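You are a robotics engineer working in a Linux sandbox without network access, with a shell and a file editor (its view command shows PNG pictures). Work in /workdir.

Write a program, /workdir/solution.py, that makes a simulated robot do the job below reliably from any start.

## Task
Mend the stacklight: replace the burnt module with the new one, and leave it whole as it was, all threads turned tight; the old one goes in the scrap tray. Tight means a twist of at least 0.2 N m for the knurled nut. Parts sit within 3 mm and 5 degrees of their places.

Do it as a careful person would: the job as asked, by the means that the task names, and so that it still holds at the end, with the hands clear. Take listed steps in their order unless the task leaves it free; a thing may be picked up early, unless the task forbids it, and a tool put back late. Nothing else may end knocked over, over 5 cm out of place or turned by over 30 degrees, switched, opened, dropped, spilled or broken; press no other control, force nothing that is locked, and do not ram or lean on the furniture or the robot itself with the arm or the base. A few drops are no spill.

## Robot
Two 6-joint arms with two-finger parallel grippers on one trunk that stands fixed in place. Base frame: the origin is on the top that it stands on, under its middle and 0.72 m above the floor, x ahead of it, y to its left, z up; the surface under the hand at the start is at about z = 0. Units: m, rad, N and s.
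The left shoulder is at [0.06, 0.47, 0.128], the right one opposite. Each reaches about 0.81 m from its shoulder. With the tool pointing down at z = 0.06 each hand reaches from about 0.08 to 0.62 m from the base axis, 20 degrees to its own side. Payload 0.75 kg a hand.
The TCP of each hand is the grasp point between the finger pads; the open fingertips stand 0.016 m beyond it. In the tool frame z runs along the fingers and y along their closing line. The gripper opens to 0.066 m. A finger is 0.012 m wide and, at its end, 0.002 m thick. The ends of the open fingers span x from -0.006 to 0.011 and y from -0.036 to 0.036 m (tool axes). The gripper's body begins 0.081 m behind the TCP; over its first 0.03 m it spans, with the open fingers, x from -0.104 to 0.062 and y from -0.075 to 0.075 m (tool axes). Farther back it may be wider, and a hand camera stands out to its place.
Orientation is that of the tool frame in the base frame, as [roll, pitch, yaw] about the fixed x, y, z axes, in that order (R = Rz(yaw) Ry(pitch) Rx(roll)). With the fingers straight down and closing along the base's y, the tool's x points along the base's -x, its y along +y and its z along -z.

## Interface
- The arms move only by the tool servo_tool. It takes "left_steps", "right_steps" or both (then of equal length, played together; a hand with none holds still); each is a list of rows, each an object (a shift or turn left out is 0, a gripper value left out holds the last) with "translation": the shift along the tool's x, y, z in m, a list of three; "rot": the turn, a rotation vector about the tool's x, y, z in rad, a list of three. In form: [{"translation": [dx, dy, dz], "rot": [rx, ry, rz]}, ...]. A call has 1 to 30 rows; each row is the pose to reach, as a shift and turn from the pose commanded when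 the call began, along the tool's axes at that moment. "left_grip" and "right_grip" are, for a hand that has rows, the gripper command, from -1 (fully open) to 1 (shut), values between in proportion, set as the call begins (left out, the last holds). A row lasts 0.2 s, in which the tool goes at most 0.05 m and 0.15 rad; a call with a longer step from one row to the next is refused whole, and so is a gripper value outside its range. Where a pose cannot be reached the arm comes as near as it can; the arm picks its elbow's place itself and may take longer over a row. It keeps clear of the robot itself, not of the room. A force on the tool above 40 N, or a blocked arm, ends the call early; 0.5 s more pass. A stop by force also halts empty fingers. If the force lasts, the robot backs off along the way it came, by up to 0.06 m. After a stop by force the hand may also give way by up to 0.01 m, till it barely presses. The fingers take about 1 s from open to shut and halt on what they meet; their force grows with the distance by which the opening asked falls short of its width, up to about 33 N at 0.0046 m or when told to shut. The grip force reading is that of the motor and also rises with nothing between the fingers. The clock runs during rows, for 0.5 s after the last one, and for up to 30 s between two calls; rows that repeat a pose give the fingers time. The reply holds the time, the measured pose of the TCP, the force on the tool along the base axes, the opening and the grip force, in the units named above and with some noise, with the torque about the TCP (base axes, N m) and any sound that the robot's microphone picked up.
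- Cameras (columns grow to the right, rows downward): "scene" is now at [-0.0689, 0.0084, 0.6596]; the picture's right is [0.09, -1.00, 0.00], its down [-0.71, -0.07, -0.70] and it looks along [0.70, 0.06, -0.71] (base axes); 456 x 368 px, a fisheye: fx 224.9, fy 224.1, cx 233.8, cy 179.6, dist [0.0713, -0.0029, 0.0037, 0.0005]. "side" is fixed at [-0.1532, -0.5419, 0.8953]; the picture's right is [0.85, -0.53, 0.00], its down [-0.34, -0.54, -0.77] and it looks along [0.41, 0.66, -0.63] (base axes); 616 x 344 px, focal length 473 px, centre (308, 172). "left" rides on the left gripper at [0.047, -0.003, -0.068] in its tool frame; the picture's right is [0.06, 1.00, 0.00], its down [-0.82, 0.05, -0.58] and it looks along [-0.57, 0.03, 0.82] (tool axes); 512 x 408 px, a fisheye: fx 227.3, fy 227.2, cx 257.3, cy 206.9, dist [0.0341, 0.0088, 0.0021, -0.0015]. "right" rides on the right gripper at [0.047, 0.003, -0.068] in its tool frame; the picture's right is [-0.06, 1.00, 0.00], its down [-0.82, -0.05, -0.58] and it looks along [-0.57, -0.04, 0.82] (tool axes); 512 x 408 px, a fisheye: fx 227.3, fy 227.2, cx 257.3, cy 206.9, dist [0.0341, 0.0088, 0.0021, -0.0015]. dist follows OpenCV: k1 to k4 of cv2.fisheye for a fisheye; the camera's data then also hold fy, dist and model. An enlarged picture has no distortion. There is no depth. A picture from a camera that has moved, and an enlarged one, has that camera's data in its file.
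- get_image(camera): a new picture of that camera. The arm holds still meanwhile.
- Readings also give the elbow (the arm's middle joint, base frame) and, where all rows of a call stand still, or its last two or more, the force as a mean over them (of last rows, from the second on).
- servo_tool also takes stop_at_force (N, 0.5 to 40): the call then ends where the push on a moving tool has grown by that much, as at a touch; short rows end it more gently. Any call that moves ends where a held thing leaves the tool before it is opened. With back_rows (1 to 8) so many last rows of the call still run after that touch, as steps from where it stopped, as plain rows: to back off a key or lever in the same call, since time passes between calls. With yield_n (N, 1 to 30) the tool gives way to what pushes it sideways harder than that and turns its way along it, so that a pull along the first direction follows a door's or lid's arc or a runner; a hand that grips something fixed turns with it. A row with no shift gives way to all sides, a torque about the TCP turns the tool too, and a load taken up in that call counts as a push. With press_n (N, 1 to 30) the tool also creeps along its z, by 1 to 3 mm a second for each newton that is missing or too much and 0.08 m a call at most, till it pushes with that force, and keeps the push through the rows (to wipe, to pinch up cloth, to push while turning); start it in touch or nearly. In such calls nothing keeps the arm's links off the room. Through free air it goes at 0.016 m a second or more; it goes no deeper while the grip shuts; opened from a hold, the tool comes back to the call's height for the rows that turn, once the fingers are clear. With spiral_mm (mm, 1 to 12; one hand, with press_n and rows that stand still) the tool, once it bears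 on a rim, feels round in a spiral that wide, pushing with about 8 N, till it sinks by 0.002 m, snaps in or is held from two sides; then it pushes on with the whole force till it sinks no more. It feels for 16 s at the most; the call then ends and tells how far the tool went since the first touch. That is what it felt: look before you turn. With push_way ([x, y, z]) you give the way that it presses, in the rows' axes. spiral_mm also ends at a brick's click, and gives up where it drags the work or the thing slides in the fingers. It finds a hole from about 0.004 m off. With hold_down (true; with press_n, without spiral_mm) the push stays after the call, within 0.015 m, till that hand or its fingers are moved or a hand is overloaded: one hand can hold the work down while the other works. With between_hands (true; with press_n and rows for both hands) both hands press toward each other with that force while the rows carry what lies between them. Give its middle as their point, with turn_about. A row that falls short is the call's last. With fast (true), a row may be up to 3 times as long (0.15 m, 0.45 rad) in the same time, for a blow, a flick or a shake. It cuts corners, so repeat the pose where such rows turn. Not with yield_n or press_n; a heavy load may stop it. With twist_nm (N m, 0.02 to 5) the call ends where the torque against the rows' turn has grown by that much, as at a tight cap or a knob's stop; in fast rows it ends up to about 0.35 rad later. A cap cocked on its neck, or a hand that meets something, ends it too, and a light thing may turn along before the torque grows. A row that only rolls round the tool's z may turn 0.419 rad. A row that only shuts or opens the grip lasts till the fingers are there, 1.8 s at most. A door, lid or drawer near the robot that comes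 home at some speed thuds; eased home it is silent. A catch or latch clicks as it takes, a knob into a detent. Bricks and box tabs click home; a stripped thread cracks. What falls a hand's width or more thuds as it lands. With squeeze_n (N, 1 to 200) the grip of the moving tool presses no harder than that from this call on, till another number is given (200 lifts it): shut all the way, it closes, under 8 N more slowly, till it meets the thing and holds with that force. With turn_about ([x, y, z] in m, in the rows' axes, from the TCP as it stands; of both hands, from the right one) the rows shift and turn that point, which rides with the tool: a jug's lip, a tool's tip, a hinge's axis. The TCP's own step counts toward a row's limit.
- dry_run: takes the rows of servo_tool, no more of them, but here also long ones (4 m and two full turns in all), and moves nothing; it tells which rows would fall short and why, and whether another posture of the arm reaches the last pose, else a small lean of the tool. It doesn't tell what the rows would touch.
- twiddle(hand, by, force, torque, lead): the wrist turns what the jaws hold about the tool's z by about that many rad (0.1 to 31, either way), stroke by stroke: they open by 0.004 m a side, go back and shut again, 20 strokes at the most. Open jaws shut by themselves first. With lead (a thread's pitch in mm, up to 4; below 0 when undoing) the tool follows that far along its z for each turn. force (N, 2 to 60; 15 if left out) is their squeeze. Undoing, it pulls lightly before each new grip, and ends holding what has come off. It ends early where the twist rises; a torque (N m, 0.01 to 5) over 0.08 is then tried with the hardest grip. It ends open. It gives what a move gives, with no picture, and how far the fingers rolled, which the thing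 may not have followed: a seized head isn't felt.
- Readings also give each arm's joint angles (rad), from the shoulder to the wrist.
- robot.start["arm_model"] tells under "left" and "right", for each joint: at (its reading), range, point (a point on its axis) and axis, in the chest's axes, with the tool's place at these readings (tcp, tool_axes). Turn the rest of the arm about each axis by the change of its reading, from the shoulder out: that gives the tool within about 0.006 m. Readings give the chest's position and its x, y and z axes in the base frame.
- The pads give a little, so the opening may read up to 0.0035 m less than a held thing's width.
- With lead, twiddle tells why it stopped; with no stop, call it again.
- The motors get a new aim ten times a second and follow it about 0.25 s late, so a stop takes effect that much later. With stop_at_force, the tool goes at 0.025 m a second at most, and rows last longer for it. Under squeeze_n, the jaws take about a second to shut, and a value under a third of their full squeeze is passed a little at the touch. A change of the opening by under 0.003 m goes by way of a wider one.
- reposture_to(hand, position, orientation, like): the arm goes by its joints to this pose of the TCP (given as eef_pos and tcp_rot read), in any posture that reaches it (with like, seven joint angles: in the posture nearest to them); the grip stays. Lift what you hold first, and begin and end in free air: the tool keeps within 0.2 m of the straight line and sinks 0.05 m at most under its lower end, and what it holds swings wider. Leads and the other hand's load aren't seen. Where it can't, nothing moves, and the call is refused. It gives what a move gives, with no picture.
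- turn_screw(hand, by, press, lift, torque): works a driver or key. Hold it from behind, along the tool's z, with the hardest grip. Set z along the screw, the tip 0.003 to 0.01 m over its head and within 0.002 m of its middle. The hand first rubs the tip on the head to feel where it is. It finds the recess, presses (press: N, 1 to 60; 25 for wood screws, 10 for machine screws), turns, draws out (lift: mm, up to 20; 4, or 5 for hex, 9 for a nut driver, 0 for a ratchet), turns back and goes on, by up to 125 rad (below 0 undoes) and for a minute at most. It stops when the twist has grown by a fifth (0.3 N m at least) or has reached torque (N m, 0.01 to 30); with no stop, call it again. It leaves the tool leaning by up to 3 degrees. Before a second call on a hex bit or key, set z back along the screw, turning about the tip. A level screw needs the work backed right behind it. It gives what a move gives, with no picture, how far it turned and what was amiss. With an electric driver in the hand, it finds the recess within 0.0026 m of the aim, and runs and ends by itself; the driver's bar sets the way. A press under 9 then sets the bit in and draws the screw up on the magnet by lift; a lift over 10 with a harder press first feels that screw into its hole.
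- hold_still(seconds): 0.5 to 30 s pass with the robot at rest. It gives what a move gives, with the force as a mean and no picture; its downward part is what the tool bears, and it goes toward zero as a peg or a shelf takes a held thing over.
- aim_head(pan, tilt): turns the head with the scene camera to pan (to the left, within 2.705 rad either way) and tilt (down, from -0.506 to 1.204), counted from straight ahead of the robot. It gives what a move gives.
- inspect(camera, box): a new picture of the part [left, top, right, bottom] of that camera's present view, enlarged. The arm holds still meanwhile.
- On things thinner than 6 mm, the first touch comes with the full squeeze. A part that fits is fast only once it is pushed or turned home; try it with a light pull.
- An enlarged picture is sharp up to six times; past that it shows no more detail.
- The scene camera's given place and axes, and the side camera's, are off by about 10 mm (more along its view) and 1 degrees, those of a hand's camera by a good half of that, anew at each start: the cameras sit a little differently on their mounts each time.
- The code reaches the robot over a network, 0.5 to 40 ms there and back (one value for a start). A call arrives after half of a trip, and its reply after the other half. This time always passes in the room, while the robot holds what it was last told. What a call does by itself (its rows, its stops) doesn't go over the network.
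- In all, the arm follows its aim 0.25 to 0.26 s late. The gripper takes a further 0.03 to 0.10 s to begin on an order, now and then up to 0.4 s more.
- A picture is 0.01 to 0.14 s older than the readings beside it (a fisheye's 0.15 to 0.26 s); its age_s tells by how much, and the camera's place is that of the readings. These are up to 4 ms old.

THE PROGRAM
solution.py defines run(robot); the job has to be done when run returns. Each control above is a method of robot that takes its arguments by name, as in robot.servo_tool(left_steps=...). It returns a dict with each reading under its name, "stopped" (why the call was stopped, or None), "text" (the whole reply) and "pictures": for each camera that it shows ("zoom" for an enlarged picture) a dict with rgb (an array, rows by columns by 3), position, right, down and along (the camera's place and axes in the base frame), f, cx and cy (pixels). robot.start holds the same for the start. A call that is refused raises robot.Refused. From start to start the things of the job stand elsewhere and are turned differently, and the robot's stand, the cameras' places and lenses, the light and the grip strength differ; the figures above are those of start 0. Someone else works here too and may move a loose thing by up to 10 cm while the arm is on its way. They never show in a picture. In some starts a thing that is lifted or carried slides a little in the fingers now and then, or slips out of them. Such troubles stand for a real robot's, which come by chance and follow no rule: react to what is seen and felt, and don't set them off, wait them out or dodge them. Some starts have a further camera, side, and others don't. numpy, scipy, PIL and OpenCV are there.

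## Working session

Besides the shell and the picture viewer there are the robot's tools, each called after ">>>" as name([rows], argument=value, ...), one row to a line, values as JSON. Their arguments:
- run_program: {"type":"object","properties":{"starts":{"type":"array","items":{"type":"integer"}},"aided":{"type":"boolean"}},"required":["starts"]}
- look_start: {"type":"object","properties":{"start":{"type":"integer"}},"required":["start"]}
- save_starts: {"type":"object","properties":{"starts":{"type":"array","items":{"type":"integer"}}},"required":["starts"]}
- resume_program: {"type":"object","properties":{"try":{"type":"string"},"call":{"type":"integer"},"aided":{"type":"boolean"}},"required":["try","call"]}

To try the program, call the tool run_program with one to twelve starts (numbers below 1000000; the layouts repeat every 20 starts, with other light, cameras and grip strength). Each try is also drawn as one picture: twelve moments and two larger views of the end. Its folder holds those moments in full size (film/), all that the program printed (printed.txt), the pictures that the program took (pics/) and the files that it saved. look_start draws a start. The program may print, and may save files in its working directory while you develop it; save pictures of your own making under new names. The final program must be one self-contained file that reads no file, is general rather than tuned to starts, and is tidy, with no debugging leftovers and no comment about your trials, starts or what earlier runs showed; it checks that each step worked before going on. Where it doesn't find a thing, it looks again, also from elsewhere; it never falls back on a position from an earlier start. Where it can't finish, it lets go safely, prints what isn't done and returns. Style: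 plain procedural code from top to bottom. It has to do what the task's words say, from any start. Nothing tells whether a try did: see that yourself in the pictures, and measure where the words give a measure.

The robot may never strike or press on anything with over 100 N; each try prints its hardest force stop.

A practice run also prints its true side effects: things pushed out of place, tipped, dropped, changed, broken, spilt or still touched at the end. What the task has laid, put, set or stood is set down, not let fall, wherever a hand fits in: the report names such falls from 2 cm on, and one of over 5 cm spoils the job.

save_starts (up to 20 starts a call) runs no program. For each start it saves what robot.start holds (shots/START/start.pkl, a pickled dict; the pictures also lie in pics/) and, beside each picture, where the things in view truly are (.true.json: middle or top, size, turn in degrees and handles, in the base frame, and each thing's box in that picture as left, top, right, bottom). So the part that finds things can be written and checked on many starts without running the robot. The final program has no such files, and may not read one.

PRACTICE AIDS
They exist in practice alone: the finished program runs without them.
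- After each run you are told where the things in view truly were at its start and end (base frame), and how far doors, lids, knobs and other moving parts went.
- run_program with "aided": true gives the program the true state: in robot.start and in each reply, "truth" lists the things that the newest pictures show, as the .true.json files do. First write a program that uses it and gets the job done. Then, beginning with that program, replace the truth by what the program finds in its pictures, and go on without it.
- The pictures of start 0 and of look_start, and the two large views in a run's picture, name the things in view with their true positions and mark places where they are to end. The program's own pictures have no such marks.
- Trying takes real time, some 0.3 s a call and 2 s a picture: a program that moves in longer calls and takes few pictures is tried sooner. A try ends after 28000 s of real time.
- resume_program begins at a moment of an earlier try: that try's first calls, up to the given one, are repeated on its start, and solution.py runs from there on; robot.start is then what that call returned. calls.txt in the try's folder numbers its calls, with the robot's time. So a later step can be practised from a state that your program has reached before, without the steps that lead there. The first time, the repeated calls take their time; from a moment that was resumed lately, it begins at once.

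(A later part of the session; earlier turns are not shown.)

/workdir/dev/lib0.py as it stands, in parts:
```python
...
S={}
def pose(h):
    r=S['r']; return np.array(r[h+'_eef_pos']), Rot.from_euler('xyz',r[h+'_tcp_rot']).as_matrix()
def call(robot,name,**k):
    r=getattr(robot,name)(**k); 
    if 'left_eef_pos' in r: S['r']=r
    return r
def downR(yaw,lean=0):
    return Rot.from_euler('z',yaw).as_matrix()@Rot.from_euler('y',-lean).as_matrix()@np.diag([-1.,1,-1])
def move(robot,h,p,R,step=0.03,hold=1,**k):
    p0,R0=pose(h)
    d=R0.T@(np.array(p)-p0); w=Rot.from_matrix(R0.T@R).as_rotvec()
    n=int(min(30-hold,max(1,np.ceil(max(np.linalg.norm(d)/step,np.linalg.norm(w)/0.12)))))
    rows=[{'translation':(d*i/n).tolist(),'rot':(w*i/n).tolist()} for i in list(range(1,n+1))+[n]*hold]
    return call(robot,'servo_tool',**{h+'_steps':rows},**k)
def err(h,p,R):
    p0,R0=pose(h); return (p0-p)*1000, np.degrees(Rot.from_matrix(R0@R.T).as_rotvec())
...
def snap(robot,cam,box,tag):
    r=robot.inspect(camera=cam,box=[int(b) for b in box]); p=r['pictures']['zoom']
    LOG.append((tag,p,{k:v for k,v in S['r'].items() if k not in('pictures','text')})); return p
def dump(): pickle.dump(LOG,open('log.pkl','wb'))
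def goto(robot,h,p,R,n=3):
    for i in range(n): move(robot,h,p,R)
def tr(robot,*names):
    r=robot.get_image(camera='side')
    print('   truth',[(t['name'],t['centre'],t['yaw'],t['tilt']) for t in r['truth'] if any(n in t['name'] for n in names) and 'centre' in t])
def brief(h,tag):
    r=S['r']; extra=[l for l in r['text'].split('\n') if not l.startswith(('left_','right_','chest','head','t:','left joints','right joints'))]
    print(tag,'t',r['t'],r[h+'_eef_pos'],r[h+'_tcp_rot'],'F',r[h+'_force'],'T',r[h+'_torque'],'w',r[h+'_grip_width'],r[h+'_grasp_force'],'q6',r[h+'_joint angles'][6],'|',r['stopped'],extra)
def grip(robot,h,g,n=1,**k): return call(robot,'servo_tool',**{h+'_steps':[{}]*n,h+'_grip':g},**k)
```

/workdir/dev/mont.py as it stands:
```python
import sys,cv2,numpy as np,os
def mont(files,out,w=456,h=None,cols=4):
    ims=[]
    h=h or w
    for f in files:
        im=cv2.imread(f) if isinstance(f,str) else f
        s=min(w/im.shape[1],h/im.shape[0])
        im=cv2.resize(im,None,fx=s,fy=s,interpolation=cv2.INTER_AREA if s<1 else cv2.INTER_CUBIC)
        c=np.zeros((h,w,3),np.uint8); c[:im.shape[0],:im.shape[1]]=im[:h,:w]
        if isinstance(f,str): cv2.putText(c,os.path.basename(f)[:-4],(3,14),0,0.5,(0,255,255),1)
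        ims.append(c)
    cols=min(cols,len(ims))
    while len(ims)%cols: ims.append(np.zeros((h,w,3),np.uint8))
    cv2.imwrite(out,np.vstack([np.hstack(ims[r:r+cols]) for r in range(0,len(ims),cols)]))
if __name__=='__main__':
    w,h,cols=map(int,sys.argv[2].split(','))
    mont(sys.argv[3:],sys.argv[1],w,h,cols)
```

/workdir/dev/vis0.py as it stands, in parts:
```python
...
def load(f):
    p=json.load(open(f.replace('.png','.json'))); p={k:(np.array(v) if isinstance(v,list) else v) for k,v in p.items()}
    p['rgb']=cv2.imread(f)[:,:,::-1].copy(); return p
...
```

>>> run_program(starts=[0], aided=true)

```text
start 0: the program ran to its end; ended at 293 s after 34 calls; force stops 0; side effects: none; picture: runs/005_start0/film.png
truly, at the start (base frame, m): green module middle [0.266, 0.14, 0.086], turned -90.0 degrees; new module middle [0.15, 0.075, 0.016], turned 59.0 degrees; red module middle [0.266, 0.14, 0.15], turned -90.0 degrees; buzzer module middle [0.266, 0.14, 0.177], turned -90.0 degrees; stacklight cover middle [0.266, 0.14, 0.193], turned -90.0 degrees; knurled nut middle [0.266, 0.14, 0.21], turned -90.0 degrees; burnt module middle [0.266, 0.14, 0.118], turned -90.0 degrees; scrap tray top [0.341, -0.015, 0.004], turned -90.0 degrees; thumb nut middle [0.216, -0.43, 0.011], turned -90.0 degrees; flanged bush middle [0.241, -0.348, 0.018], turned -90.0 degrees; flanged bush middle [0.241, -0.292, 0.018], turned -90.0 degrees; ring gear middle [0.386, -0.27, 0.012], turned -90.0 degrees; gear set leaflet middle [0.615, -0.49, 0.133], turned -90.0 degrees; flanged bush middle [0.241, -0.236, 0.018], turned -90.0 degrees; flanged bush middle [0.241, -0.18, 0.018], turned -90.0 degrees; stacklight leaflet middle [0.559, 0.063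, 0.133], turned -90.0 degrees
truly, at the end (base frame, m): green module middle [0.266, 0.14, 0.086], turned -90.0 degrees; new module middle [0.15, 0.075, 0.016], turned 59.0 degrees; red module middle [0.266, 0.14, 0.15], turned -90.0 degrees; buzzer module middle [0.266, 0.14, 0.177], turned -90.0 degrees; stacklight cover middle [0.266, 0.14, 0.194], turned -90.0 degrees; knurled nut middle [0.266, 0.14, 0.213], turned 75.0 degrees; burnt module middle [0.266, 0.14, 0.118], turned -90.0 degrees; scrap tray top [0.341, -0.015, 0.004], turned -90.0 degrees; scrap tray middle [0.341, -0.015, 0.018], turned -90.0 degrees; thumb nut middle [0.216, -0.43, 0.011], turned -90.0 degrees; stacklight leaflet middle [0.559, 0.063, 0.133], turned -90.0 degrees; socket middle [0.016, 0.08, 0.014], turned -96.0 degrees; flanged bush middle [0.241, -0.348, 0.018], turned -90.0 degrees; flanged bush middle [0.241, -0.292, 0.018], turned -90.0 degrees; ring gear middle [0.386, -0.27, 0.012], turned -90.0 degrees; flanged bush middle [0.241, -0.18, 0.018], turned -90.0 degrees
g-1 t 4.4 [0.2512, 0.3298, 0.12] [3.14, 0.002, 2.54] F [6.8, -4.5, 1.3] T [0.22, 0.22, -0.02] w 0.0663 0.2 q6 0.033 | None []
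g-0.5 t 5.5 [0.251, 0.33, 0.12] [3.14, 0.005, 2.54] F [6.3, -4.9, 1.3] T [0.2, 0.23, -0.04] w 0.05 0.1 q6 0.033 | None []
g0 t 6.8 [0.2502, 0.3294, 0.1199] [-3.138, 0.005, 2.538] F [3.3, -3.2, 0.7] T [0.17, 0.08, -0.01] w 0.0328 0.0 q6 0.03 | None []
g0.5 t 8.0 [0.2505, 0.3298, 0.12] [-3.142, 0.005, 2.54] F [4.6, -2.4, -0.6] T [0.08, 0.24, -0.01] w 0.0171 0.1 q6 0.031 | None []
g0.9 t 9.1 [0.2503, 0.3297, 0.1199] [-3.136, 0.005, 2.538] F [4.9, -3.8, 1.0] T [0.11, 0.03, 0.0] w 0.0039 0.0 q6 0.024 | None []
g-1 t 11.2 [0.2503, 0.3297, 0.1199] [-3.136, 0.005, 2.538] F [-1.1, 0.8, 0.1] T [0.03, 0.05, 0.03] w 0.0657 0.0 q6 0.024 | None []
at nut t 21.4 [0.266, 0.14, 0.2186] [-3.141, 0.005, 2.126] F [7.5, -11.0, 3.8] T [0.25, 0.15, 0.04] w 0.0428 0.0 q6 -0.002 | None []
tw t 86.1 [0.2654, 0.1397, 0.222] [-3.131, -0.007, -1.545] F [3.0, -4.1, 2.5] T [0.26, 0.12, -0.02] w 0.0395 0.0 q6 2.613 | None ['fingers rolled: -5.794', 'strokes: 7']
   truth [('stacklight cover', [0.266, 0.14, 0.194], -90.0, 0), ('knurled nut', [0.266, 0.14, 0.211], -129.0, 0)]
tw t 151.7 [0.2653, 0.1402, 0.2216] [-3.136, 0.005, -1.544] F [0.8, -0.9, 1.9] T [0.26, 0.09, 0.01] w 0.066 0.1 q6 2.613 | None ['fingers rolled: -4.782', 'strokes: 3']
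   truth [('stacklight cover', [0.266, 0.14, 0.194], -90.0, 0), ('knurled nut', [0.266, 0.14, 0.211], 140.0, 0)]
tw t 227.1 [0.2653, 0.1397, 0.2244] [3.14, 0.01, -1.578] F [-0.5, -0.7, 1.1] T [0.2, 0.13, -0.03] w 0.066 0.1 q6 2.58 | None ['fingers rolled: -5.236', 'strokes: 5']
   truth [('stacklight cover', [0.266, 0.14, 0.194], -90.0, 0), ('knurled nut', [0.266, 0.14, 0.212], 75.0, 0)]
tw t 292.5 [0.2655, 0.1397, 0.2262] [3.142, 0.011, -1.452] F [1.4, 0.2, 1.7] T [0.24, 0.15, -0.01] w 0.0389 0.0 q6 2.707 | None ['fingers rolled: -6.283', 'strokes: 5']
   truth [('stacklight cover', [0.266, 0.14, 0.194], -90.0, 0), ('knurled nut', [0.266, 0.14, 0.213], 75.0, 0)]
```

```bash
cd /workdir; python3 dev/mont.py dev/m.png 400,400,4 $(ls runs/005_start0/pics/*zoom.png | tail -8)
```

```text
(no output)
```

View /workdir/dev/m.png

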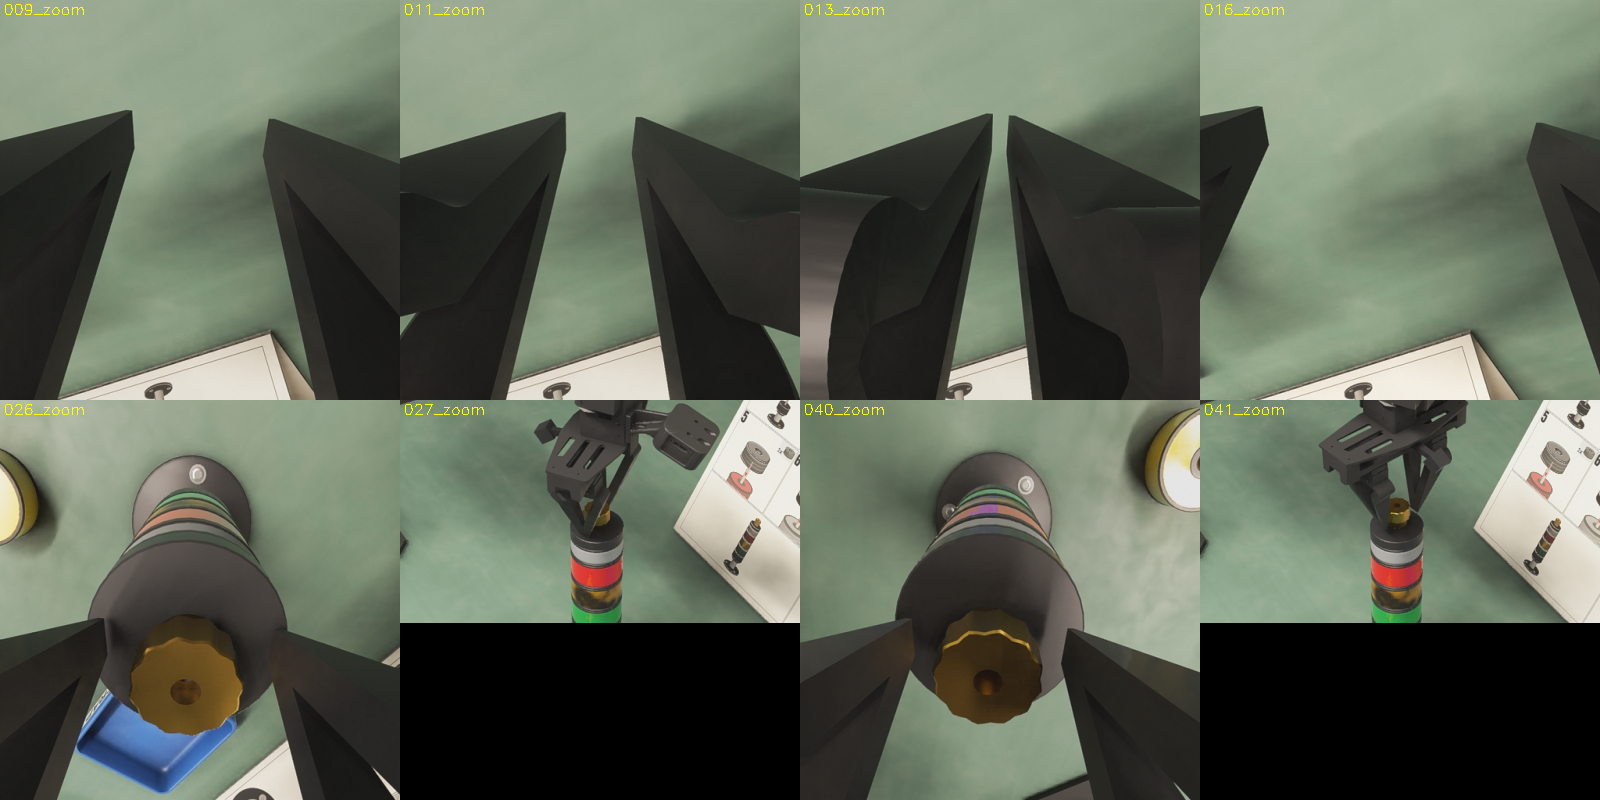

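```bash
cd /workdir; cat >> dev/lib0.py <<'E'
def roll(robot,h,a,dz=0,step=0.41,**k):
    n=int(np.ceil(abs(a)/step))
    return call(robot,'servo_tool',**{h+'_steps':[{'rot':[0,0,a*i/n],'translation':[0,0,dz*i/n]} for i in range(1,n+1)]},**k)
E
cat dev/lib0.py > solution.py; cat >> solution.py <<'E'
def run(robot):
    S['r']=robot.start
    h='left'; T=time.time()
    st=np.array([0.266,0.14,0])
    yaw=np.arctan2(st[1]-0.47,st[0]-0.06)
    R=downR(yaw); p=st+[0,0.001,0.26]
    goto(robot,h,p+[0,0,0.03],R,1); goto(robot,h,p,R,2)
    grip(robot,h,-0.1)
    p[2]=0.219; goto(robot,h,p,R,3); brief(h,'at nut')
    grip(robot,h,1); brief(h,'shut')
    for i in range(5):
        roll(robot,h,-0.08); brief(h,'r')
    tr(robot,'knurled','cover')
    roll(robot,h,-2.3,-0.0004); brief(h,'r'); tr(robot,'knurled','cover')
    for i in range(8):
        grip(robot,h,-0.1); roll(robot,h,5.4); brief(h,'back')
        grip(robot,h,1); roll(robot,h,-5.4,-0.00086); brief(h,'turn'); tr(robot,'knurled')
        print('wall',time.time()-T)
    snap(robot,h,[170,50,350,260],'after'); snap(robot,'side',[275,150,335,210],'side')
    dump()
E
```

```text
(no output)
```

>>> run_program(starts=[0], aided=true)

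```text
start 0: the program ran to its end; ended at 85 s after 58 calls; force stops 0; side effects: tw nut is still touched; picture: runs/006_start0/film.png
truly, at the start (base frame, m): green module middle [0.266, 0.14, 0.086], turned -90.0 degrees; new module middle [0.15, 0.075, 0.016], turned 59.0 degrees; red module middle [0.266, 0.14, 0.15], turned -90.0 degrees; buzzer module middle [0.266, 0.14, 0.177], turned -90.0 degrees; stacklight cover middle [0.266, 0.14, 0.193], turned -90.0 degrees; knurled nut middle [0.266, 0.14, 0.21], turned -90.0 degrees; burnt module middle [0.266, 0.14, 0.118], turned -90.0 degrees; scrap tray top [0.341, -0.015, 0.004], turned -90.0 degrees; thumb nut middle [0.216, -0.43, 0.011], turned -90.0 degrees; flanged bush middle [0.241, -0.348, 0.018], turned -90.0 degrees; flanged bush middle [0.241, -0.292, 0.018], turned -90.0 degrees; ring gear middle [0.386, -0.27, 0.012], turned -90.0 degrees; gear set leaflet middle [0.615, -0.49, 0.133], turned -90.0 degrees; flanged bush middle [0.241, -0.236, 0.018], turned -90.0 degrees; flanged bush middle [0.241, -0.18, 0.018], turned -90.0 degrees; stacklight leaflet middle [0.559, 0.063, 0.133], turned -90.0 degrees
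truly, at the end (base frame, m): green module middle [0.266, 0.14, 0.086], turned -90.0 degrees; new module middle [0.15, 0.075, 0.016], turned 59.0 degrees; red module middle [0.266, 0.14, 0.15], turned -90.0 degrees; buzzer module middle [0.266, 0.14, 0.177], turned -90.0 degrees; stacklight cover middle [0.266, 0.14, 0.194], turned -90.0 degrees; knurled nut middle [0.266, 0.14, 0.217], turned -29.0 degrees; burnt module middle [0.266, 0.14, 0.118], turned -90.0 degrees; scrap tray top [0.341, -0.015, 0.004], turned -90.0 degrees; scrap tray middle [0.341, -0.015, 0.018], turned -90.0 degrees; thumb nut middle [0.216, -0.43, 0.011], turned -90.0 degrees; stacklight leaflet middle [0.559, 0.063, 0.133], turned -90.0 degrees; socket middle [0.016, 0.08, 0.014], turned -96.0 degrees; flanged bush middle [0.241, -0.348, 0.018], turned -90.0 degrees; flanged bush middle [0.241, -0.292, 0.018], turned -90.0 degrees; ring gear middle [0.386, -0.27, 0.012], turned -90.0 degrees; flanged bush middle [0.241, -0.18, 0.018], turned -90.0 degrees
ll 48.471972942352295
back t 28.4 [0.2649, 0.1411, 0.2217] [3.138, -0.005, -0.566] F [4.0, -7.5, 2.0] T [0.16, 0.02, 0.02] w 0.036 0.0 q6 -2.695 | None []
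turn t 32.9 [0.2652, 0.1411, 0.2229] [-3.138, -0.007, -1.464] F [4.6, -9.0, 1.7] T [-0.12, -0.35, -0.01] w 0.0244 32.8 q6 2.69 | None []
   truth [('knurled nut', [0.266, 0.14, 0.212], -37.0, 0)]
wall 63.823272943496704
back t 38.0 [0.2642, 0.1412, 0.2231] [3.136, -0.003, -0.565] F [3.9, -5.5, 2.4] T [0.21, 0.18, 0.0] w 0.0369 0.0 q6 -2.695 | None []
turn t 42.2 [0.2651, 0.1408, 0.2237] [-3.138, -0.01, -1.461] F [0.0, 0.5, -3.5] T [-0.31, -0.39, -0.01] w 0.0247 33.5 q6 2.693 | None []
   truth [('knurled nut', [0.266, 0.14, 0.213], -95.0, 0)]
wall 81.66154646873474
back t 46.6 [0.2647, 0.1418, 0.2242] [3.138, -0.005, -0.567] F [3.7, -5.8, 2.2] T [0.19, 0.07, -0.01] w 0.0365 0.1 q6 -2.697 | None []
turn t 50.9 [0.2653, 0.1405, 0.2247] [-3.134, -0.012, -1.464] F [0.6, -1.6, -2.2] T [-0.4, -0.26, -0.03] w 0.0246 33.3 q6 2.691 | None []
   truth [('knurled nut', [0.266, 0.14, 0.214], -154.0, 0)]
wall 93.84710431098938
back t 55.1 [0.2642, 0.1415, 0.2253] [3.136, -0.005, -0.567] F [0.4, -0.8, -0.8] T [-0.17, 0.01, -0.02] w 0.0364 0.0 q6 -2.697 | None []
turn t 59.5 [0.2653, 0.1401, 0.226] [-3.133, -0.014, -1.466] F [0.5, -0.2, -0.7] T [-0.22, -0.41, -0.05] w 0.0244 32.9 q6 2.69 | None []
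   truth [('knurled nut', [0.266, 0.14, 0.214], 144.0, 0)]
wall 105.77068066596985
back t 63.8 [0.2638, 0.1418, 0.2264] [3.136, -0.005, -0.564] F [-1.9, 0.0, -2.7] T [-0.24, -0.04, 0.0] w 0.0365 0.1 q6 -2.693 | None []
turn t 68.0 [0.2651, 0.141, 0.2269] [-3.136, -0.01, -1.465] F [-0.5, 0.7, -0.7] T [-0.28, -0.39, 0.01] w 0.0247 33.2 q6 2.69 | None []
   truth [('knurled nut', [0.266, 0.14, 0.215], 85.0, 0)]
wall 117.55090522766113
back t 72.2 [0.2642, 0.1418, 0.2275] [3.137, -0.005, -0.565] F [1.0, -0.7, -1.0] T [-0.22, -0.01, -0.03] w 0.0364 0.1 q6 -2.695 | None []
turn t 76.5 [0.265, 0.1416, 0.2279] [-3.138, -0.009, -1.459] F [-0.6, 1.0, -0.4] T [-0.32, -0.13, -0.01] w 0.0247 33.1 q6 2.693 | None []
   truth [('knurled nut', [0.266, 0.14, 0.216], 25.0, 1)]
wall 129.20611786842346
back t 80.7 [0.2646, 0.1423, 0.2286] [3.138, -0.005, -0.563] F [-0.5, 0.4, -0.7] T [0.03, 0.08, 0.0] w 0.0365 0.1 q6 -2.693 | None []
turn t 85.2 [0.2651, 0.142, 0.23] [-3.138, -0.01, -1.461] F [2.3, -1.9, 0.0] T [-0.08, 0.04, -0.02] w 0.025 33.1 q6 2.691 | None []
   truth [('knurled nut', [0.266, 0.14, 0.217], -29.0, 0)]
wall 140.98756098747253
```

```bash
cd /workdir; head -12 runs/006_start0/printed.txt
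```

```text
at nut t 8.5 [0.2658, 0.1413, 0.2195] [-3.141, 0.003, 2.129] F [6.4, -10.5, 3.7] T [0.33, 0.12, 0.0] w 0.036 0.1 q6 -0.002 | None []
shut t 9.4 [0.2648, 0.1405, 0.2197] [-3.138, 0.003, 2.129] F [2.4, -3.9, 0.0] T [0.07, 0.07, 0.02] w 0.0248 33.1 q6 0.0 | None []
r t 10.1 [0.2648, 0.1405, 0.2197] [-3.138, 0.004, 2.187] F [3.6, -5.9, 0.2] T [0.29, -0.01, -0.14] w 0.0248 33.1 q6 0.058 | None []
r t 10.8 [0.2647, 0.1404, 0.2197] [-3.138, 0.004, 2.269] F [4.6, -7.6, 0.1] T [0.39, 0.03, -0.12] w 0.0248 33.7 q6 0.14 | None []
r t 11.5 [0.2647, 0.1404, 0.2197] [-3.138, 0.003, 2.347] F [3.7, -7.1, -0.3] T [0.37, -0.03, -0.11] w 0.0248 32.9 q6 0.218 | None []
r t 12.2 [0.2646, 0.1403, 0.2197] [-3.138, 0.002, 2.431] F [4.5, -8.4, 0.7] T [0.48, 0.01, -0.08] w 0.0249 33.1 q6 0.304 | None []
r t 12.9 [0.2645, 0.1402, 0.2197] [-3.136, 0.002, 2.513] F [5.1, -7.6, 1.5] T [0.48, 0.01, -0.12] w 0.0249 33.0 q6 0.386 | None []
   truth [('stacklight cover', [0.266, 0.14, 0.193], -90.0, 0), ('knurled nut', [0.266, 0.14, 0.21], -68.0, 0)]
r t 14.7 [0.2655, 0.1387, 0.2201] [-3.136, -0.012, -1.469] F [4.2, -8.2, -1.2] T [0.19, -0.04, 0.02] w 0.0249 33.3 q6 2.686 | None []
   truth [('stacklight cover', [0.266, 0.14, 0.194], -90.0, 0), ('knurled nut', [0.266, 0.14, 0.21], 63.0, 0)]
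back t 19.8 [0.2645, 0.1406, 0.2204] [3.138, -0.003, -0.565] F [3.9, -7.1, 2.4] T [0.26, 0.23, -0.05] w 0.0357 0.0 q6 -2.693 | None []
turn t 24.1 [0.2651, 0.141, 0.2211] [-3.138, -0.005, -1.464] F [1.6, -3.4, -0.8] T [0.01, -0.39, -0.03] w 0.0251 32.7 q6 2.69 | None []
```

```bash
cd /workdir; tail -4 runs/006_start0/calls.txt; cat >> dev/lib0.py <<'E'
def shift(robot,h,d,n=1,**k):
    R=pose(h)[1]; d=R.T@np.array(d,float)
    return call(robot,'servo_tool',**{h+'_steps':[{'translation':(d*i/n).tolist()} for i in range(1,n+1)]},**k)
E
cat dev/lib0.py > solution.py; cat >> solution.py <<'E'
def run(robot):
    S['r']=robot.start
    h='left'; T=time.time()
    if 'left_eef_pos' not in S['r']: call(robot,'hold_still',seconds=0.5)
    for i in range(8):
        p0,R0=pose(h)
        shift(robot,h,[0,0,0.008],4,stop_at_force=8); brief(h,'pull'); tr(robot,'knurled')
        if pose(h)[0][2]-p0[2]>0.005: break
        move(robot,h,p0,R0); brief(h,'relax')
        grip(robot,h,-0.1); roll(robot,h,5.4)
        grip(robot,h,1); roll(robot,h,-5.4,-0.00086); brief(h,'turn'); tr(robot,'knurled')
    shift(robot,h,[0,0,0.015],4); tr(robot,'knurled')
    snap(robot,h,[170,50,350,260],'after'); snap(robot,'side',[275,150,335,210],'side'); snap(robot,'scene',[165,175,215,225],'side')
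    dump()
E
```

```text
55 85.2 s servo_tool
56 85.2 s get_image
57 85.2 s inspect
58 85.2 s inspect
```

>>> resume_program(try="006_start0", call=56, aided=true)

```text
start 0: the program ran to its end; ended at 87 s after 7 calls; force stops 0; side effects: tw nut is still touched; picture: runs/007_start0/film.png
truly, at the start (base frame, m): green module middle [0.266, 0.14, 0.086], turned -90.0 degrees; new module middle [0.15, 0.075, 0.016], turned 59.0 degrees; red module middle [0.266, 0.14, 0.15], turned -90.0 degrees; buzzer module middle [0.266, 0.14, 0.177], turned -90.0 degrees; stacklight cover middle [0.266, 0.14, 0.193], turned -90.0 degrees; knurled nut middle [0.266, 0.14, 0.21], turned -90.0 degrees; burnt module middle [0.266, 0.14, 0.118], turned -90.0 degrees; scrap tray top [0.341, -0.015, 0.004], turned -90.0 degrees; thumb nut middle [0.216, -0.43, 0.011], turned -90.0 degrees; flanged bush middle [0.241, -0.348, 0.018], turned -90.0 degrees; flanged bush middle [0.241, -0.292, 0.018], turned -90.0 degrees; ring gear middle [0.386, -0.27, 0.012], turned -90.0 degrees; gear set leaflet middle [0.615, -0.49, 0.133], turned -90.0 degrees; flanged bush middle [0.241, -0.236, 0.018], turned -90.0 degrees; flanged bush middle [0.241, -0.18, 0.018], turned -90.0 degrees; stacklight leaflet middle [0.559, 0.063, 0.133], turned -90.0 degrees
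truly, at the end (base frame, m): green module middle [0.266, 0.14, 0.086], turned -90.0 degrees; new module middle [0.15, 0.075, 0.016], turned 59.0 degrees; red module middle [0.266, 0.14, 0.15], turned -90.0 degrees; buzzer module middle [0.266, 0.14, 0.177], turned -90.0 degrees; stacklight cover middle [0.266, 0.14, 0.194], turned -90.0 degrees; knurled nut middle [0.265, 0.141, 0.24], turned -27.0 degrees; burnt module middle [0.266, 0.14, 0.118], turned -90.0 degrees; scrap tray top [0.341, -0.015, 0.004], turned -90.0 degrees; scrap tray middle [0.341, -0.015, 0.018], turned -90.0 degrees; thumb nut middle [0.216, -0.43, 0.011], turned -90.0 degrees; flanged bush middle [0.241, -0.348, 0.018], turned -90.0 degrees; stacklight leaflet middle [0.559, 0.063, 0.133], turned -90.0 degrees; socket middle [0.016, 0.08, 0.014], turned -96.0 degrees; flanged bush middle [0.241, -0.292, 0.018], turned -90.0 degrees; ring gear middle [0.386, -0.27, 0.012], turned -90.0 degrees; gear set leaflet middle [0.615, -0.49, 0.133], turned -90.0 degrees
pull t 86.0 [0.2642, 0.1431, 0.2365] [3.14, -0.003, -1.452] F [-3.9, 5.3, -6.9] T [-0.27, -0.17, -0.03] w 0.0246 33.5 q6 2.698 | None []
   truth [('knurled nut', [0.265, 0.141, 0.224], -27.0, 0)]
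   truth [('knurled nut', [0.265, 0.141, 0.24], -27.0, 0)]
```

```bash
cd /workdir; python3 dev/mont.py dev/m.png 512,512,3 $(ls runs/007_start0/pics/*zoom.png | tail -3)
```

```text
(no output)
```

View /workdir/dev/m.png

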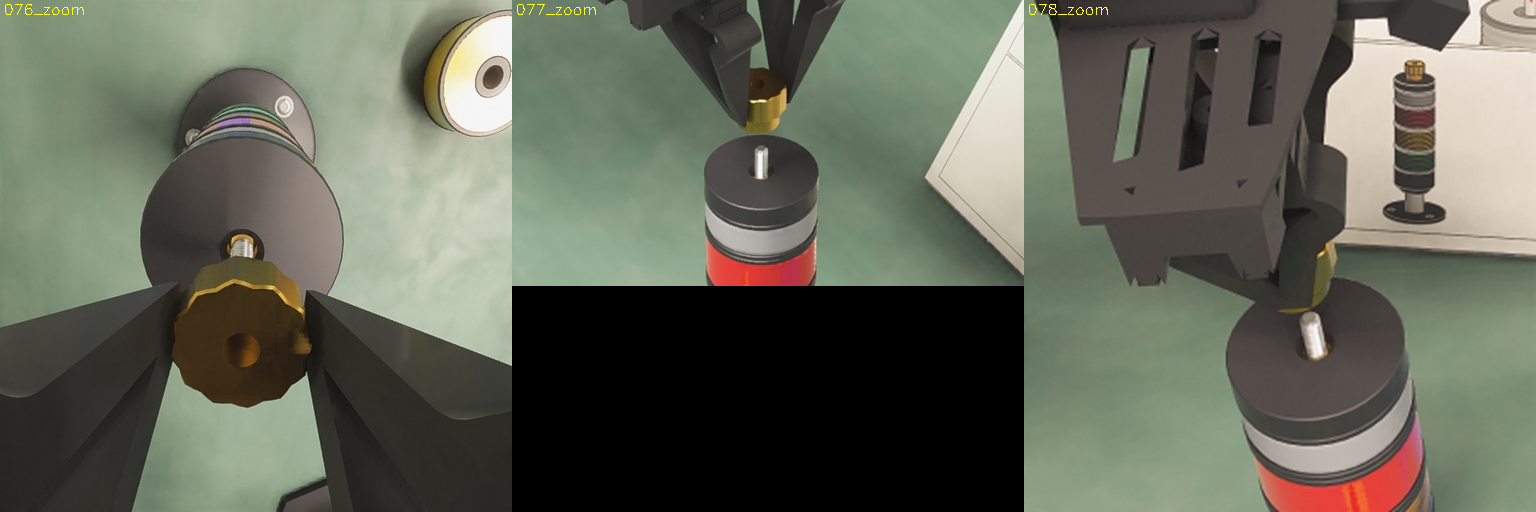

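```bash
cd /workdir; cat dev/lib0.py > solution.py; cat >> solution.py <<'E'
def run(robot):
    S['r']=robot.start
    h='left'; T=time.time()
    st=np.array([0.266,0.141,0])
    yaw=np.arctan2(st[1]-0.47,st[0]-0.06); R=downR(yaw)
    box=[160,45,355,240]
    roll(robot,h,2.69)
    goto(robot,h,st+[0,0,0.265],R,2); snap(robot,h,box,'nut_held')
    def put(xy,z,name):
        goto(robot,h,[xy[0],xy[1],0.27],R,1); goto(robot,h,[xy[0],xy[1],z+0.012],R,2)
        shift(robot,h,[0,0,-0.022],8,stop_at_force=5); brief(h,'put'); 
        grip(robot,h,-1); tr(robot,name); goto(robot,h,[xy[0],xy[1],0.10],R,1); snap(robot,h,box,name+'_table'); goto(robot,h,[xy[0],xy[1],0.27],R,1)
    put([0.20,0.28],0.024,'knurled')
    for name,zt,z0,xy in (('cover',0.206,0.188,[0.29,0.30]),('buzzer',0.186,0.166,[0.30,0.39]),('red',0.160,0.134,[0.38,0.34]),('burnt',0.140,0.102,[0.341,-0.015])):
        goto(robot,h,st+[0,0,0.26],R,2); snap(robot,h,box,name+'_high')
        goto(robot,h,st+[0,0,zt],R,3); brief(h,'at'); snap(robot,h,box,name+'_at')
        grip(robot,h,1); brief(h,'shut')
        up=0.235-z0
        shift(robot,h,[0,0,up],int(up/0.006)); brief(h,'up'); tr(robot,name)
        snap(robot,h,box,name+'_held')
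        put(xy,zt-z0+(0.004 if name=='burnt' else 0),name)
    goto(robot,h,st+[0,0,0.26],R,2); snap(robot,h,box,'green_high')
    snap(robot,'side',[265,160,345,240],'side'); snap(robot,'scene',[165,195,225,255],'side')
    print('wall',time.time()-T)
    dump()
E
tail -3 runs/007_start0/calls.txt
```

```text
61 87.3 s inspect
62 87.3 s inspect
63 87.4 s inspect
```

>>> resume_program(try="007_start0", call=59, aided=true)

```text
start 0: the program ran to its end; ended at 192 s after 98 calls; force stops 4, the hardest at 52 N; side effects: none; picture: runs/008_start0/film.png
truly, at the start (base frame, m): green module middle [0.266, 0.14, 0.086], turned -90.0 degrees; new module middle [0.15, 0.075, 0.016], turned 59.0 degrees; red module middle [0.266, 0.14, 0.15], turned -90.0 degrees; buzzer module middle [0.266, 0.14, 0.177], turned -90.0 degrees; stacklight cover middle [0.266, 0.14, 0.193], turned -90.0 degrees; knurled nut middle [0.266, 0.14, 0.21], turned -90.0 degrees; burnt module middle [0.266, 0.14, 0.118], turned -90.0 degrees; scrap tray top [0.341, -0.015, 0.004], turned -90.0 degrees; thumb nut middle [0.216, -0.43, 0.011], turned -90.0 degrees; flanged bush middle [0.241, -0.348, 0.018], turned -90.0 degrees; flanged bush middle [0.241, -0.292, 0.018], turned -90.0 degrees; ring gear middle [0.386, -0.27, 0.012], turned -90.0 degrees; gear set leaflet middle [0.615, -0.49, 0.133], turned -90.0 degrees; flanged bush middle [0.241, -0.236, 0.018], turned -90.0 degrees; flanged bush middle [0.241, -0.18, 0.018], turned -90.0 degrees; stacklight leaflet middle [0.559, 0.063, 0.133], turned -90.0 degrees
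truly, at the end (base frame, m): green module middle [0.266, 0.14, 0.086], turned -90.0 degrees; new module middle [0.15, 0.075, 0.016], turned 59.0 degrees; red module middle [0.381, 0.339, 0.016], turned -102.0 degrees; buzzer module middle [0.292, 0.298, 0.011], turned -91.0 degrees; stacklight cover middle [0.292, 0.298, 0.028], turned -91.0 degrees; knurled nut middle [0.199, 0.282, 0.011], turned 172.0 degrees; burnt module middle [0.343, -0.017, 0.02], turned -95.0 degrees; scrap tray top [0.341, -0.015, 0.004], turned -90.0 degrees; scrap tray middle [0.341, -0.015, 0.018], turned -90.0 degrees; thumb nut middle [0.216, -0.43, 0.011], turned -90.0 degrees; flanged bush middle [0.241, -0.348, 0.018], turned -90.0 degrees; stacklight leaflet middle [0.559, 0.063, 0.133], turned -90.0 degrees; socket middle [0.016, 0.08, 0.014], turned -96.0 degrees; flanged bush middle [0.241, -0.292, 0.018], turned -90.0 degrees; ring gear middle [0.386, -0.27, 0.012], turned -90.0 degrees; gear set leaflet middle [0.615, -0.49, 0.133], turned -90.0 degrees
ow 2 (left hand): the force on the tool changed by as much as was asked; the commanded pose now lies on the row's line, as far along as the tool got"]
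   truth [('buzzer module', [0.292, 0.298, 0.011], -91.0, 0)]
at t 148.7 [0.2667, 0.142, 0.1586] [-3.141, -0.005, 2.138] F [-1.9, 4.6, -0.5] T [-0.25, -0.11, 0.01] w 0.0661 0.0 q6 0.003 | None ['stops so far: 4, the hardest at 52 N']
shut t 150.1 [0.2649, 0.1407, 0.1579] [3.14, -0.005, 2.129] F [-1.6, 2.3, 1.6] T [-0.12, 0.08, 0.01] w 0.0512 33.1 q6 0.002 | None ['stops so far: 4, the hardest at 52 N']
up t 153.8 [0.2659, 0.1408, 0.2503] [3.142, -0.022, 2.127] F [-2.0, 2.4, -5.9] T [-0.25, -0.23, 0.02] w 0.0512 33.1 q6 -0.003 | None ['stops so far: 4, the hardest at 52 N']
   truth [('red module', [0.267, 0.14, 0.242], -102.0, 1)]
put t 161.5 [0.3808, 0.3395, 0.0237] [-3.14, 0.0, 2.127] F [-0.8, 0.2, -0.1] T [-0.01, -0.42, -0.06] w 0.0512 33.0 q6 -0.63 | stopped in row 8 (left hand): the force on the tool changed by as much as was asked; the commanded pose now lies on the row's line, as far along as the tool got ['stops so far: 4, the hardest at 52 N', "stopped in row 8 (left hand): the force on the tool changed by as much as was asked; the commanded pose now lies on the row's line, as far along as the tool got"]
   truth [('red module', [0.381, 0.339, 0.016], -102.0, 0)]
at t 172.4 [0.2661, 0.1408, 0.1385] [-3.14, -0.003, 2.133] F [1.1, -3.0, 3.0] T [-0.05, -0.17, 0.02] w 0.0661 0.0 q6 0.0 | None ['stops so far: 4, the hardest at 52 N']
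shut t 173.9 [0.2652, 0.1411, 0.1379] [-3.138, -0.005, 2.131] F [2.4, -3.5, 4.2] T [0.04, 0.21, 0.01] w 0.0522 32.3 q6 -0.002 | None ['stops so far: 4, the hardest at 52 N']
up t 178.8 [0.2642, 0.142, 0.2661] [-3.138, -0.019, 2.128] F [-3.5, 4.6, -7.6] T [-0.29, -0.14, 0.03] w 0.0522 33.0 q6 -0.003 | None ['stops so far: 4, the hardest at 52 N']
   truth [('burnt module', [0.266, 0.141, 0.246], -95.0, 1)]
put t 185.7 [0.3415, -0.0163, 0.0398] [3.142, -0.002, 2.127] F [-8.0, 13.0, -1.7] T [-0.3, -0.14, 0.01] w 0.0521 32.6 q6 0.031 | stopped in row 8 (left hand): the force on the tool changed by as much as was asked; the commanded pose now lies on the row's line, as far along as the tool got ['stops so far: 4, the hardest at 52 N', "stopped in row 8 (left hand): the force on the tool changed by as much as was asked; the commanded pose now lies on the row's line, as far along as the tool got"]
   truth [('burnt module', [0.343, -0.017, 0.02], -95.0, 0)]
wall 194.91228318214417
```

```bash
cd /workdir; head -14 runs/008_start0/printed.txt | cut -c1-260; python3 - <<'E'
import pickle,sys,cv2
sys.path.insert(0,'dev')
from mont import mont
log=pickle.load(open('runs/008_start0/log.pkl','rb'))
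ims=[]
for tag,p,rd in log:
    im=p['rgb'][:,:,::-1].copy(); cv2.putText(im,tag,(5,25),0,0.8,(0,255,255),2); ims.append(im)
mont(ims,'dev/m.png',300,300,7)
E
```

```text
put t 98.0 [0.2001, 0.279, 0.0237] [-3.141, -0.005, 2.131] F [-0.3, 0.7, -1.6] T [-0.28, -0.23, -0.02] w 0.0246 33.4 q6 -0.073 | stopped in row 7 (left hand): the force on the tool changed by as much as was asked; the commanded pose now lies on the row's line,
   truth [('knurled nut', [0.199, 0.282, 0.011], 172.0, 0)]
at t 108.4 [0.267, 0.1414, 0.2016] [3.14, -0.011, 2.124] F [7.0, -11.7, 3.6] T [0.24, 0.23, -0.03] w 0.0659 0.0 q6 -0.01 | None []
shut t 109.8 [0.2659, 0.1408, 0.2017] [3.14, -0.008, 2.123] F [2.6, -4.7, 0.1] T [-0.14, -0.22, -0.01] w 0.0527 33.0 q6 -0.007 | None []
up t 111.8 [0.2651, 0.1415, 0.2446] [-3.14, -0.01, 2.121] F [0.0, -2.5, -6.4] T [-0.3, -0.22, 0.0] w 0.0527 32.3 q6 -0.01 | None []
   truth [('stacklight cover', [0.266, 0.141, 0.237], -90.0, 0)]
put t 118.2 [0.2909, 0.2987, 0.0353] [3.137, 0.016, 2.131] F [0.9, 0.4, 0.0] T [-0.15, -0.14, -0.02] w 0.0527 31.6 q6 -0.374 | stopped in row 3 (left hand): the force on the tool changed by as much as was asked; the commanded pose now lies on the row's line, a
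   truth [('stacklight cover', [0.292, 0.298, 0.028], -91.0, 0)]
at t 128.4 [0.267, 0.1411, 0.1855] [-3.14, 0.0, 2.133] F [0.3, -0.3, 3.1] T [0.06, 0.15, 0.03] w 0.0663 0.0 q6 -0.002 | None []
shut t 129.9 [0.2651, 0.1402, 0.185] [-3.14, -0.002, 2.131] F [1.6, -2.3, 3.8] T [0.04, 0.24, 0.02] w 0.0058 32.6 q6 0.002 | None []
up t 131.5 [0.2654, 0.1397, 0.1851] [-3.14, -0.054, 2.133] F [4.9, -6.1, 7.1] T [0.39, 0.34, 0.03] w 0.0058 32.7 q6 0.003 | stopped in row 6 (left hand): the force on the tool passed its limit at 49 N (the readings are from after the stop); the commanded pose 
   truth [('buzzer module', [0.292, 0.298, 0.011], -91.0, 0)]
put t 135.6 [0.2634, 0.1434, 0.1846] [-3.119, 0.153, 2.051] F [0.2, 1.5, 1.4] T [-0.03, -0.03, -0.07] w 0.0058 33.1 q6 -0.108 | stopped in row 2 (left hand): the force on the tool changed by as much as was asked; the commanded pose now lies on the row's line, 
   truth [('buzzer module', [0.292, 0.298, 0.011], -91.0, 0)]
```

View /workdir/dev/m.png

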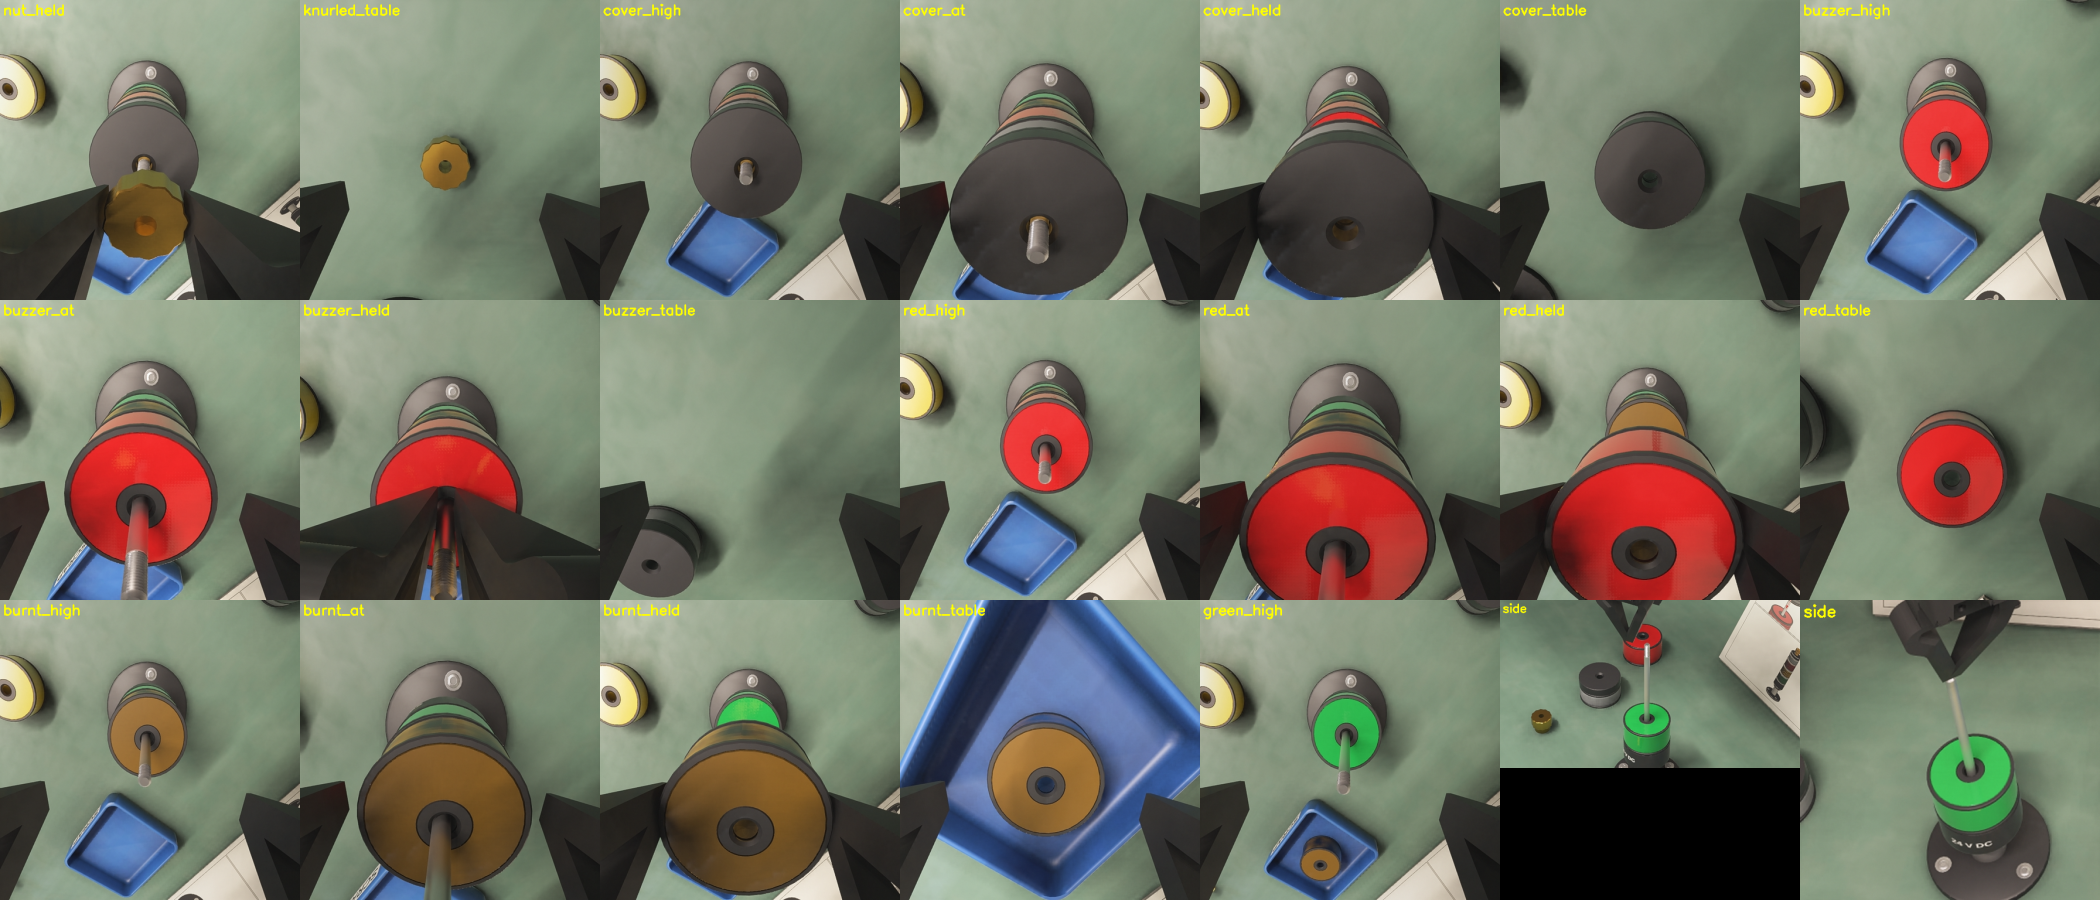

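```bash
cd /workdir; cat >> dev/lib0.py <<'E'
CMD={}
def cmove(robot,h,p,R,step=0.03,hold=0,**k):
    p0,R0=CMD.setdefault(h,pose(h))
    d=R0.T@(np.array(p)-p0); w=Rot.from_matrix(R0.T@R).as_rotvec()
    n=int(min(30-hold,max(1,np.ceil(max(np.linalg.norm(d)/step,np.linalg.norm(w)/0.12)))))
    rows=[{'translation':(d*i/n).tolist(),'rot':(w*i/n).tolist()} for i in list(range(1,n+1))+[n]*hold]
    CMD[h]=(np.array(p,float),R)
    return call(robot,'servo_tool',**{h+'_steps':rows},**k)
E
cat dev/lib0.py > solution.py; cat >> solution.py <<'E'
def run(robot):
    S['r']=robot.start
    h='left'
    R=downR(-1.0); b=np.array([0.20,0.26,0.25])
    def watch(tag,n=5):
        p,R=CMD[h]; out=[]
        for i in range(n):
            e,w=err(h,p,R); out.append(f"{e.round(1)}")
            if i<n-1: cmove(robot,h,p,R)
        print(tag,' '.join(out),w.round(1),S['r'][h+'_force'])
    cmove(robot,h,b,R); watch('far',7)
    for d,s in (([0,0,-50],0.03),([0,0,50],0.03),([0,0,-50],0.005),([0,0,-5],0.002),([0,0,-2],0.002),([1,0,0],0.002),([1,0,0],0.002),([-1,0,0],0.002),([0,1,0],0.002),([0,-2,0],0.002),([0,0,-150],0.03),([0,0,-20],0.004),([20,0,0],0.004),([0,20,0],0.004)):
        b=b+np.array(d)/1000; cmove(robot,h,b,R,s); watch(f'{d} {s}')
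    for i in range(3):
        call(robot,'hold_still',seconds=3); watch('still',1)
E
```

```text
(no output)
```

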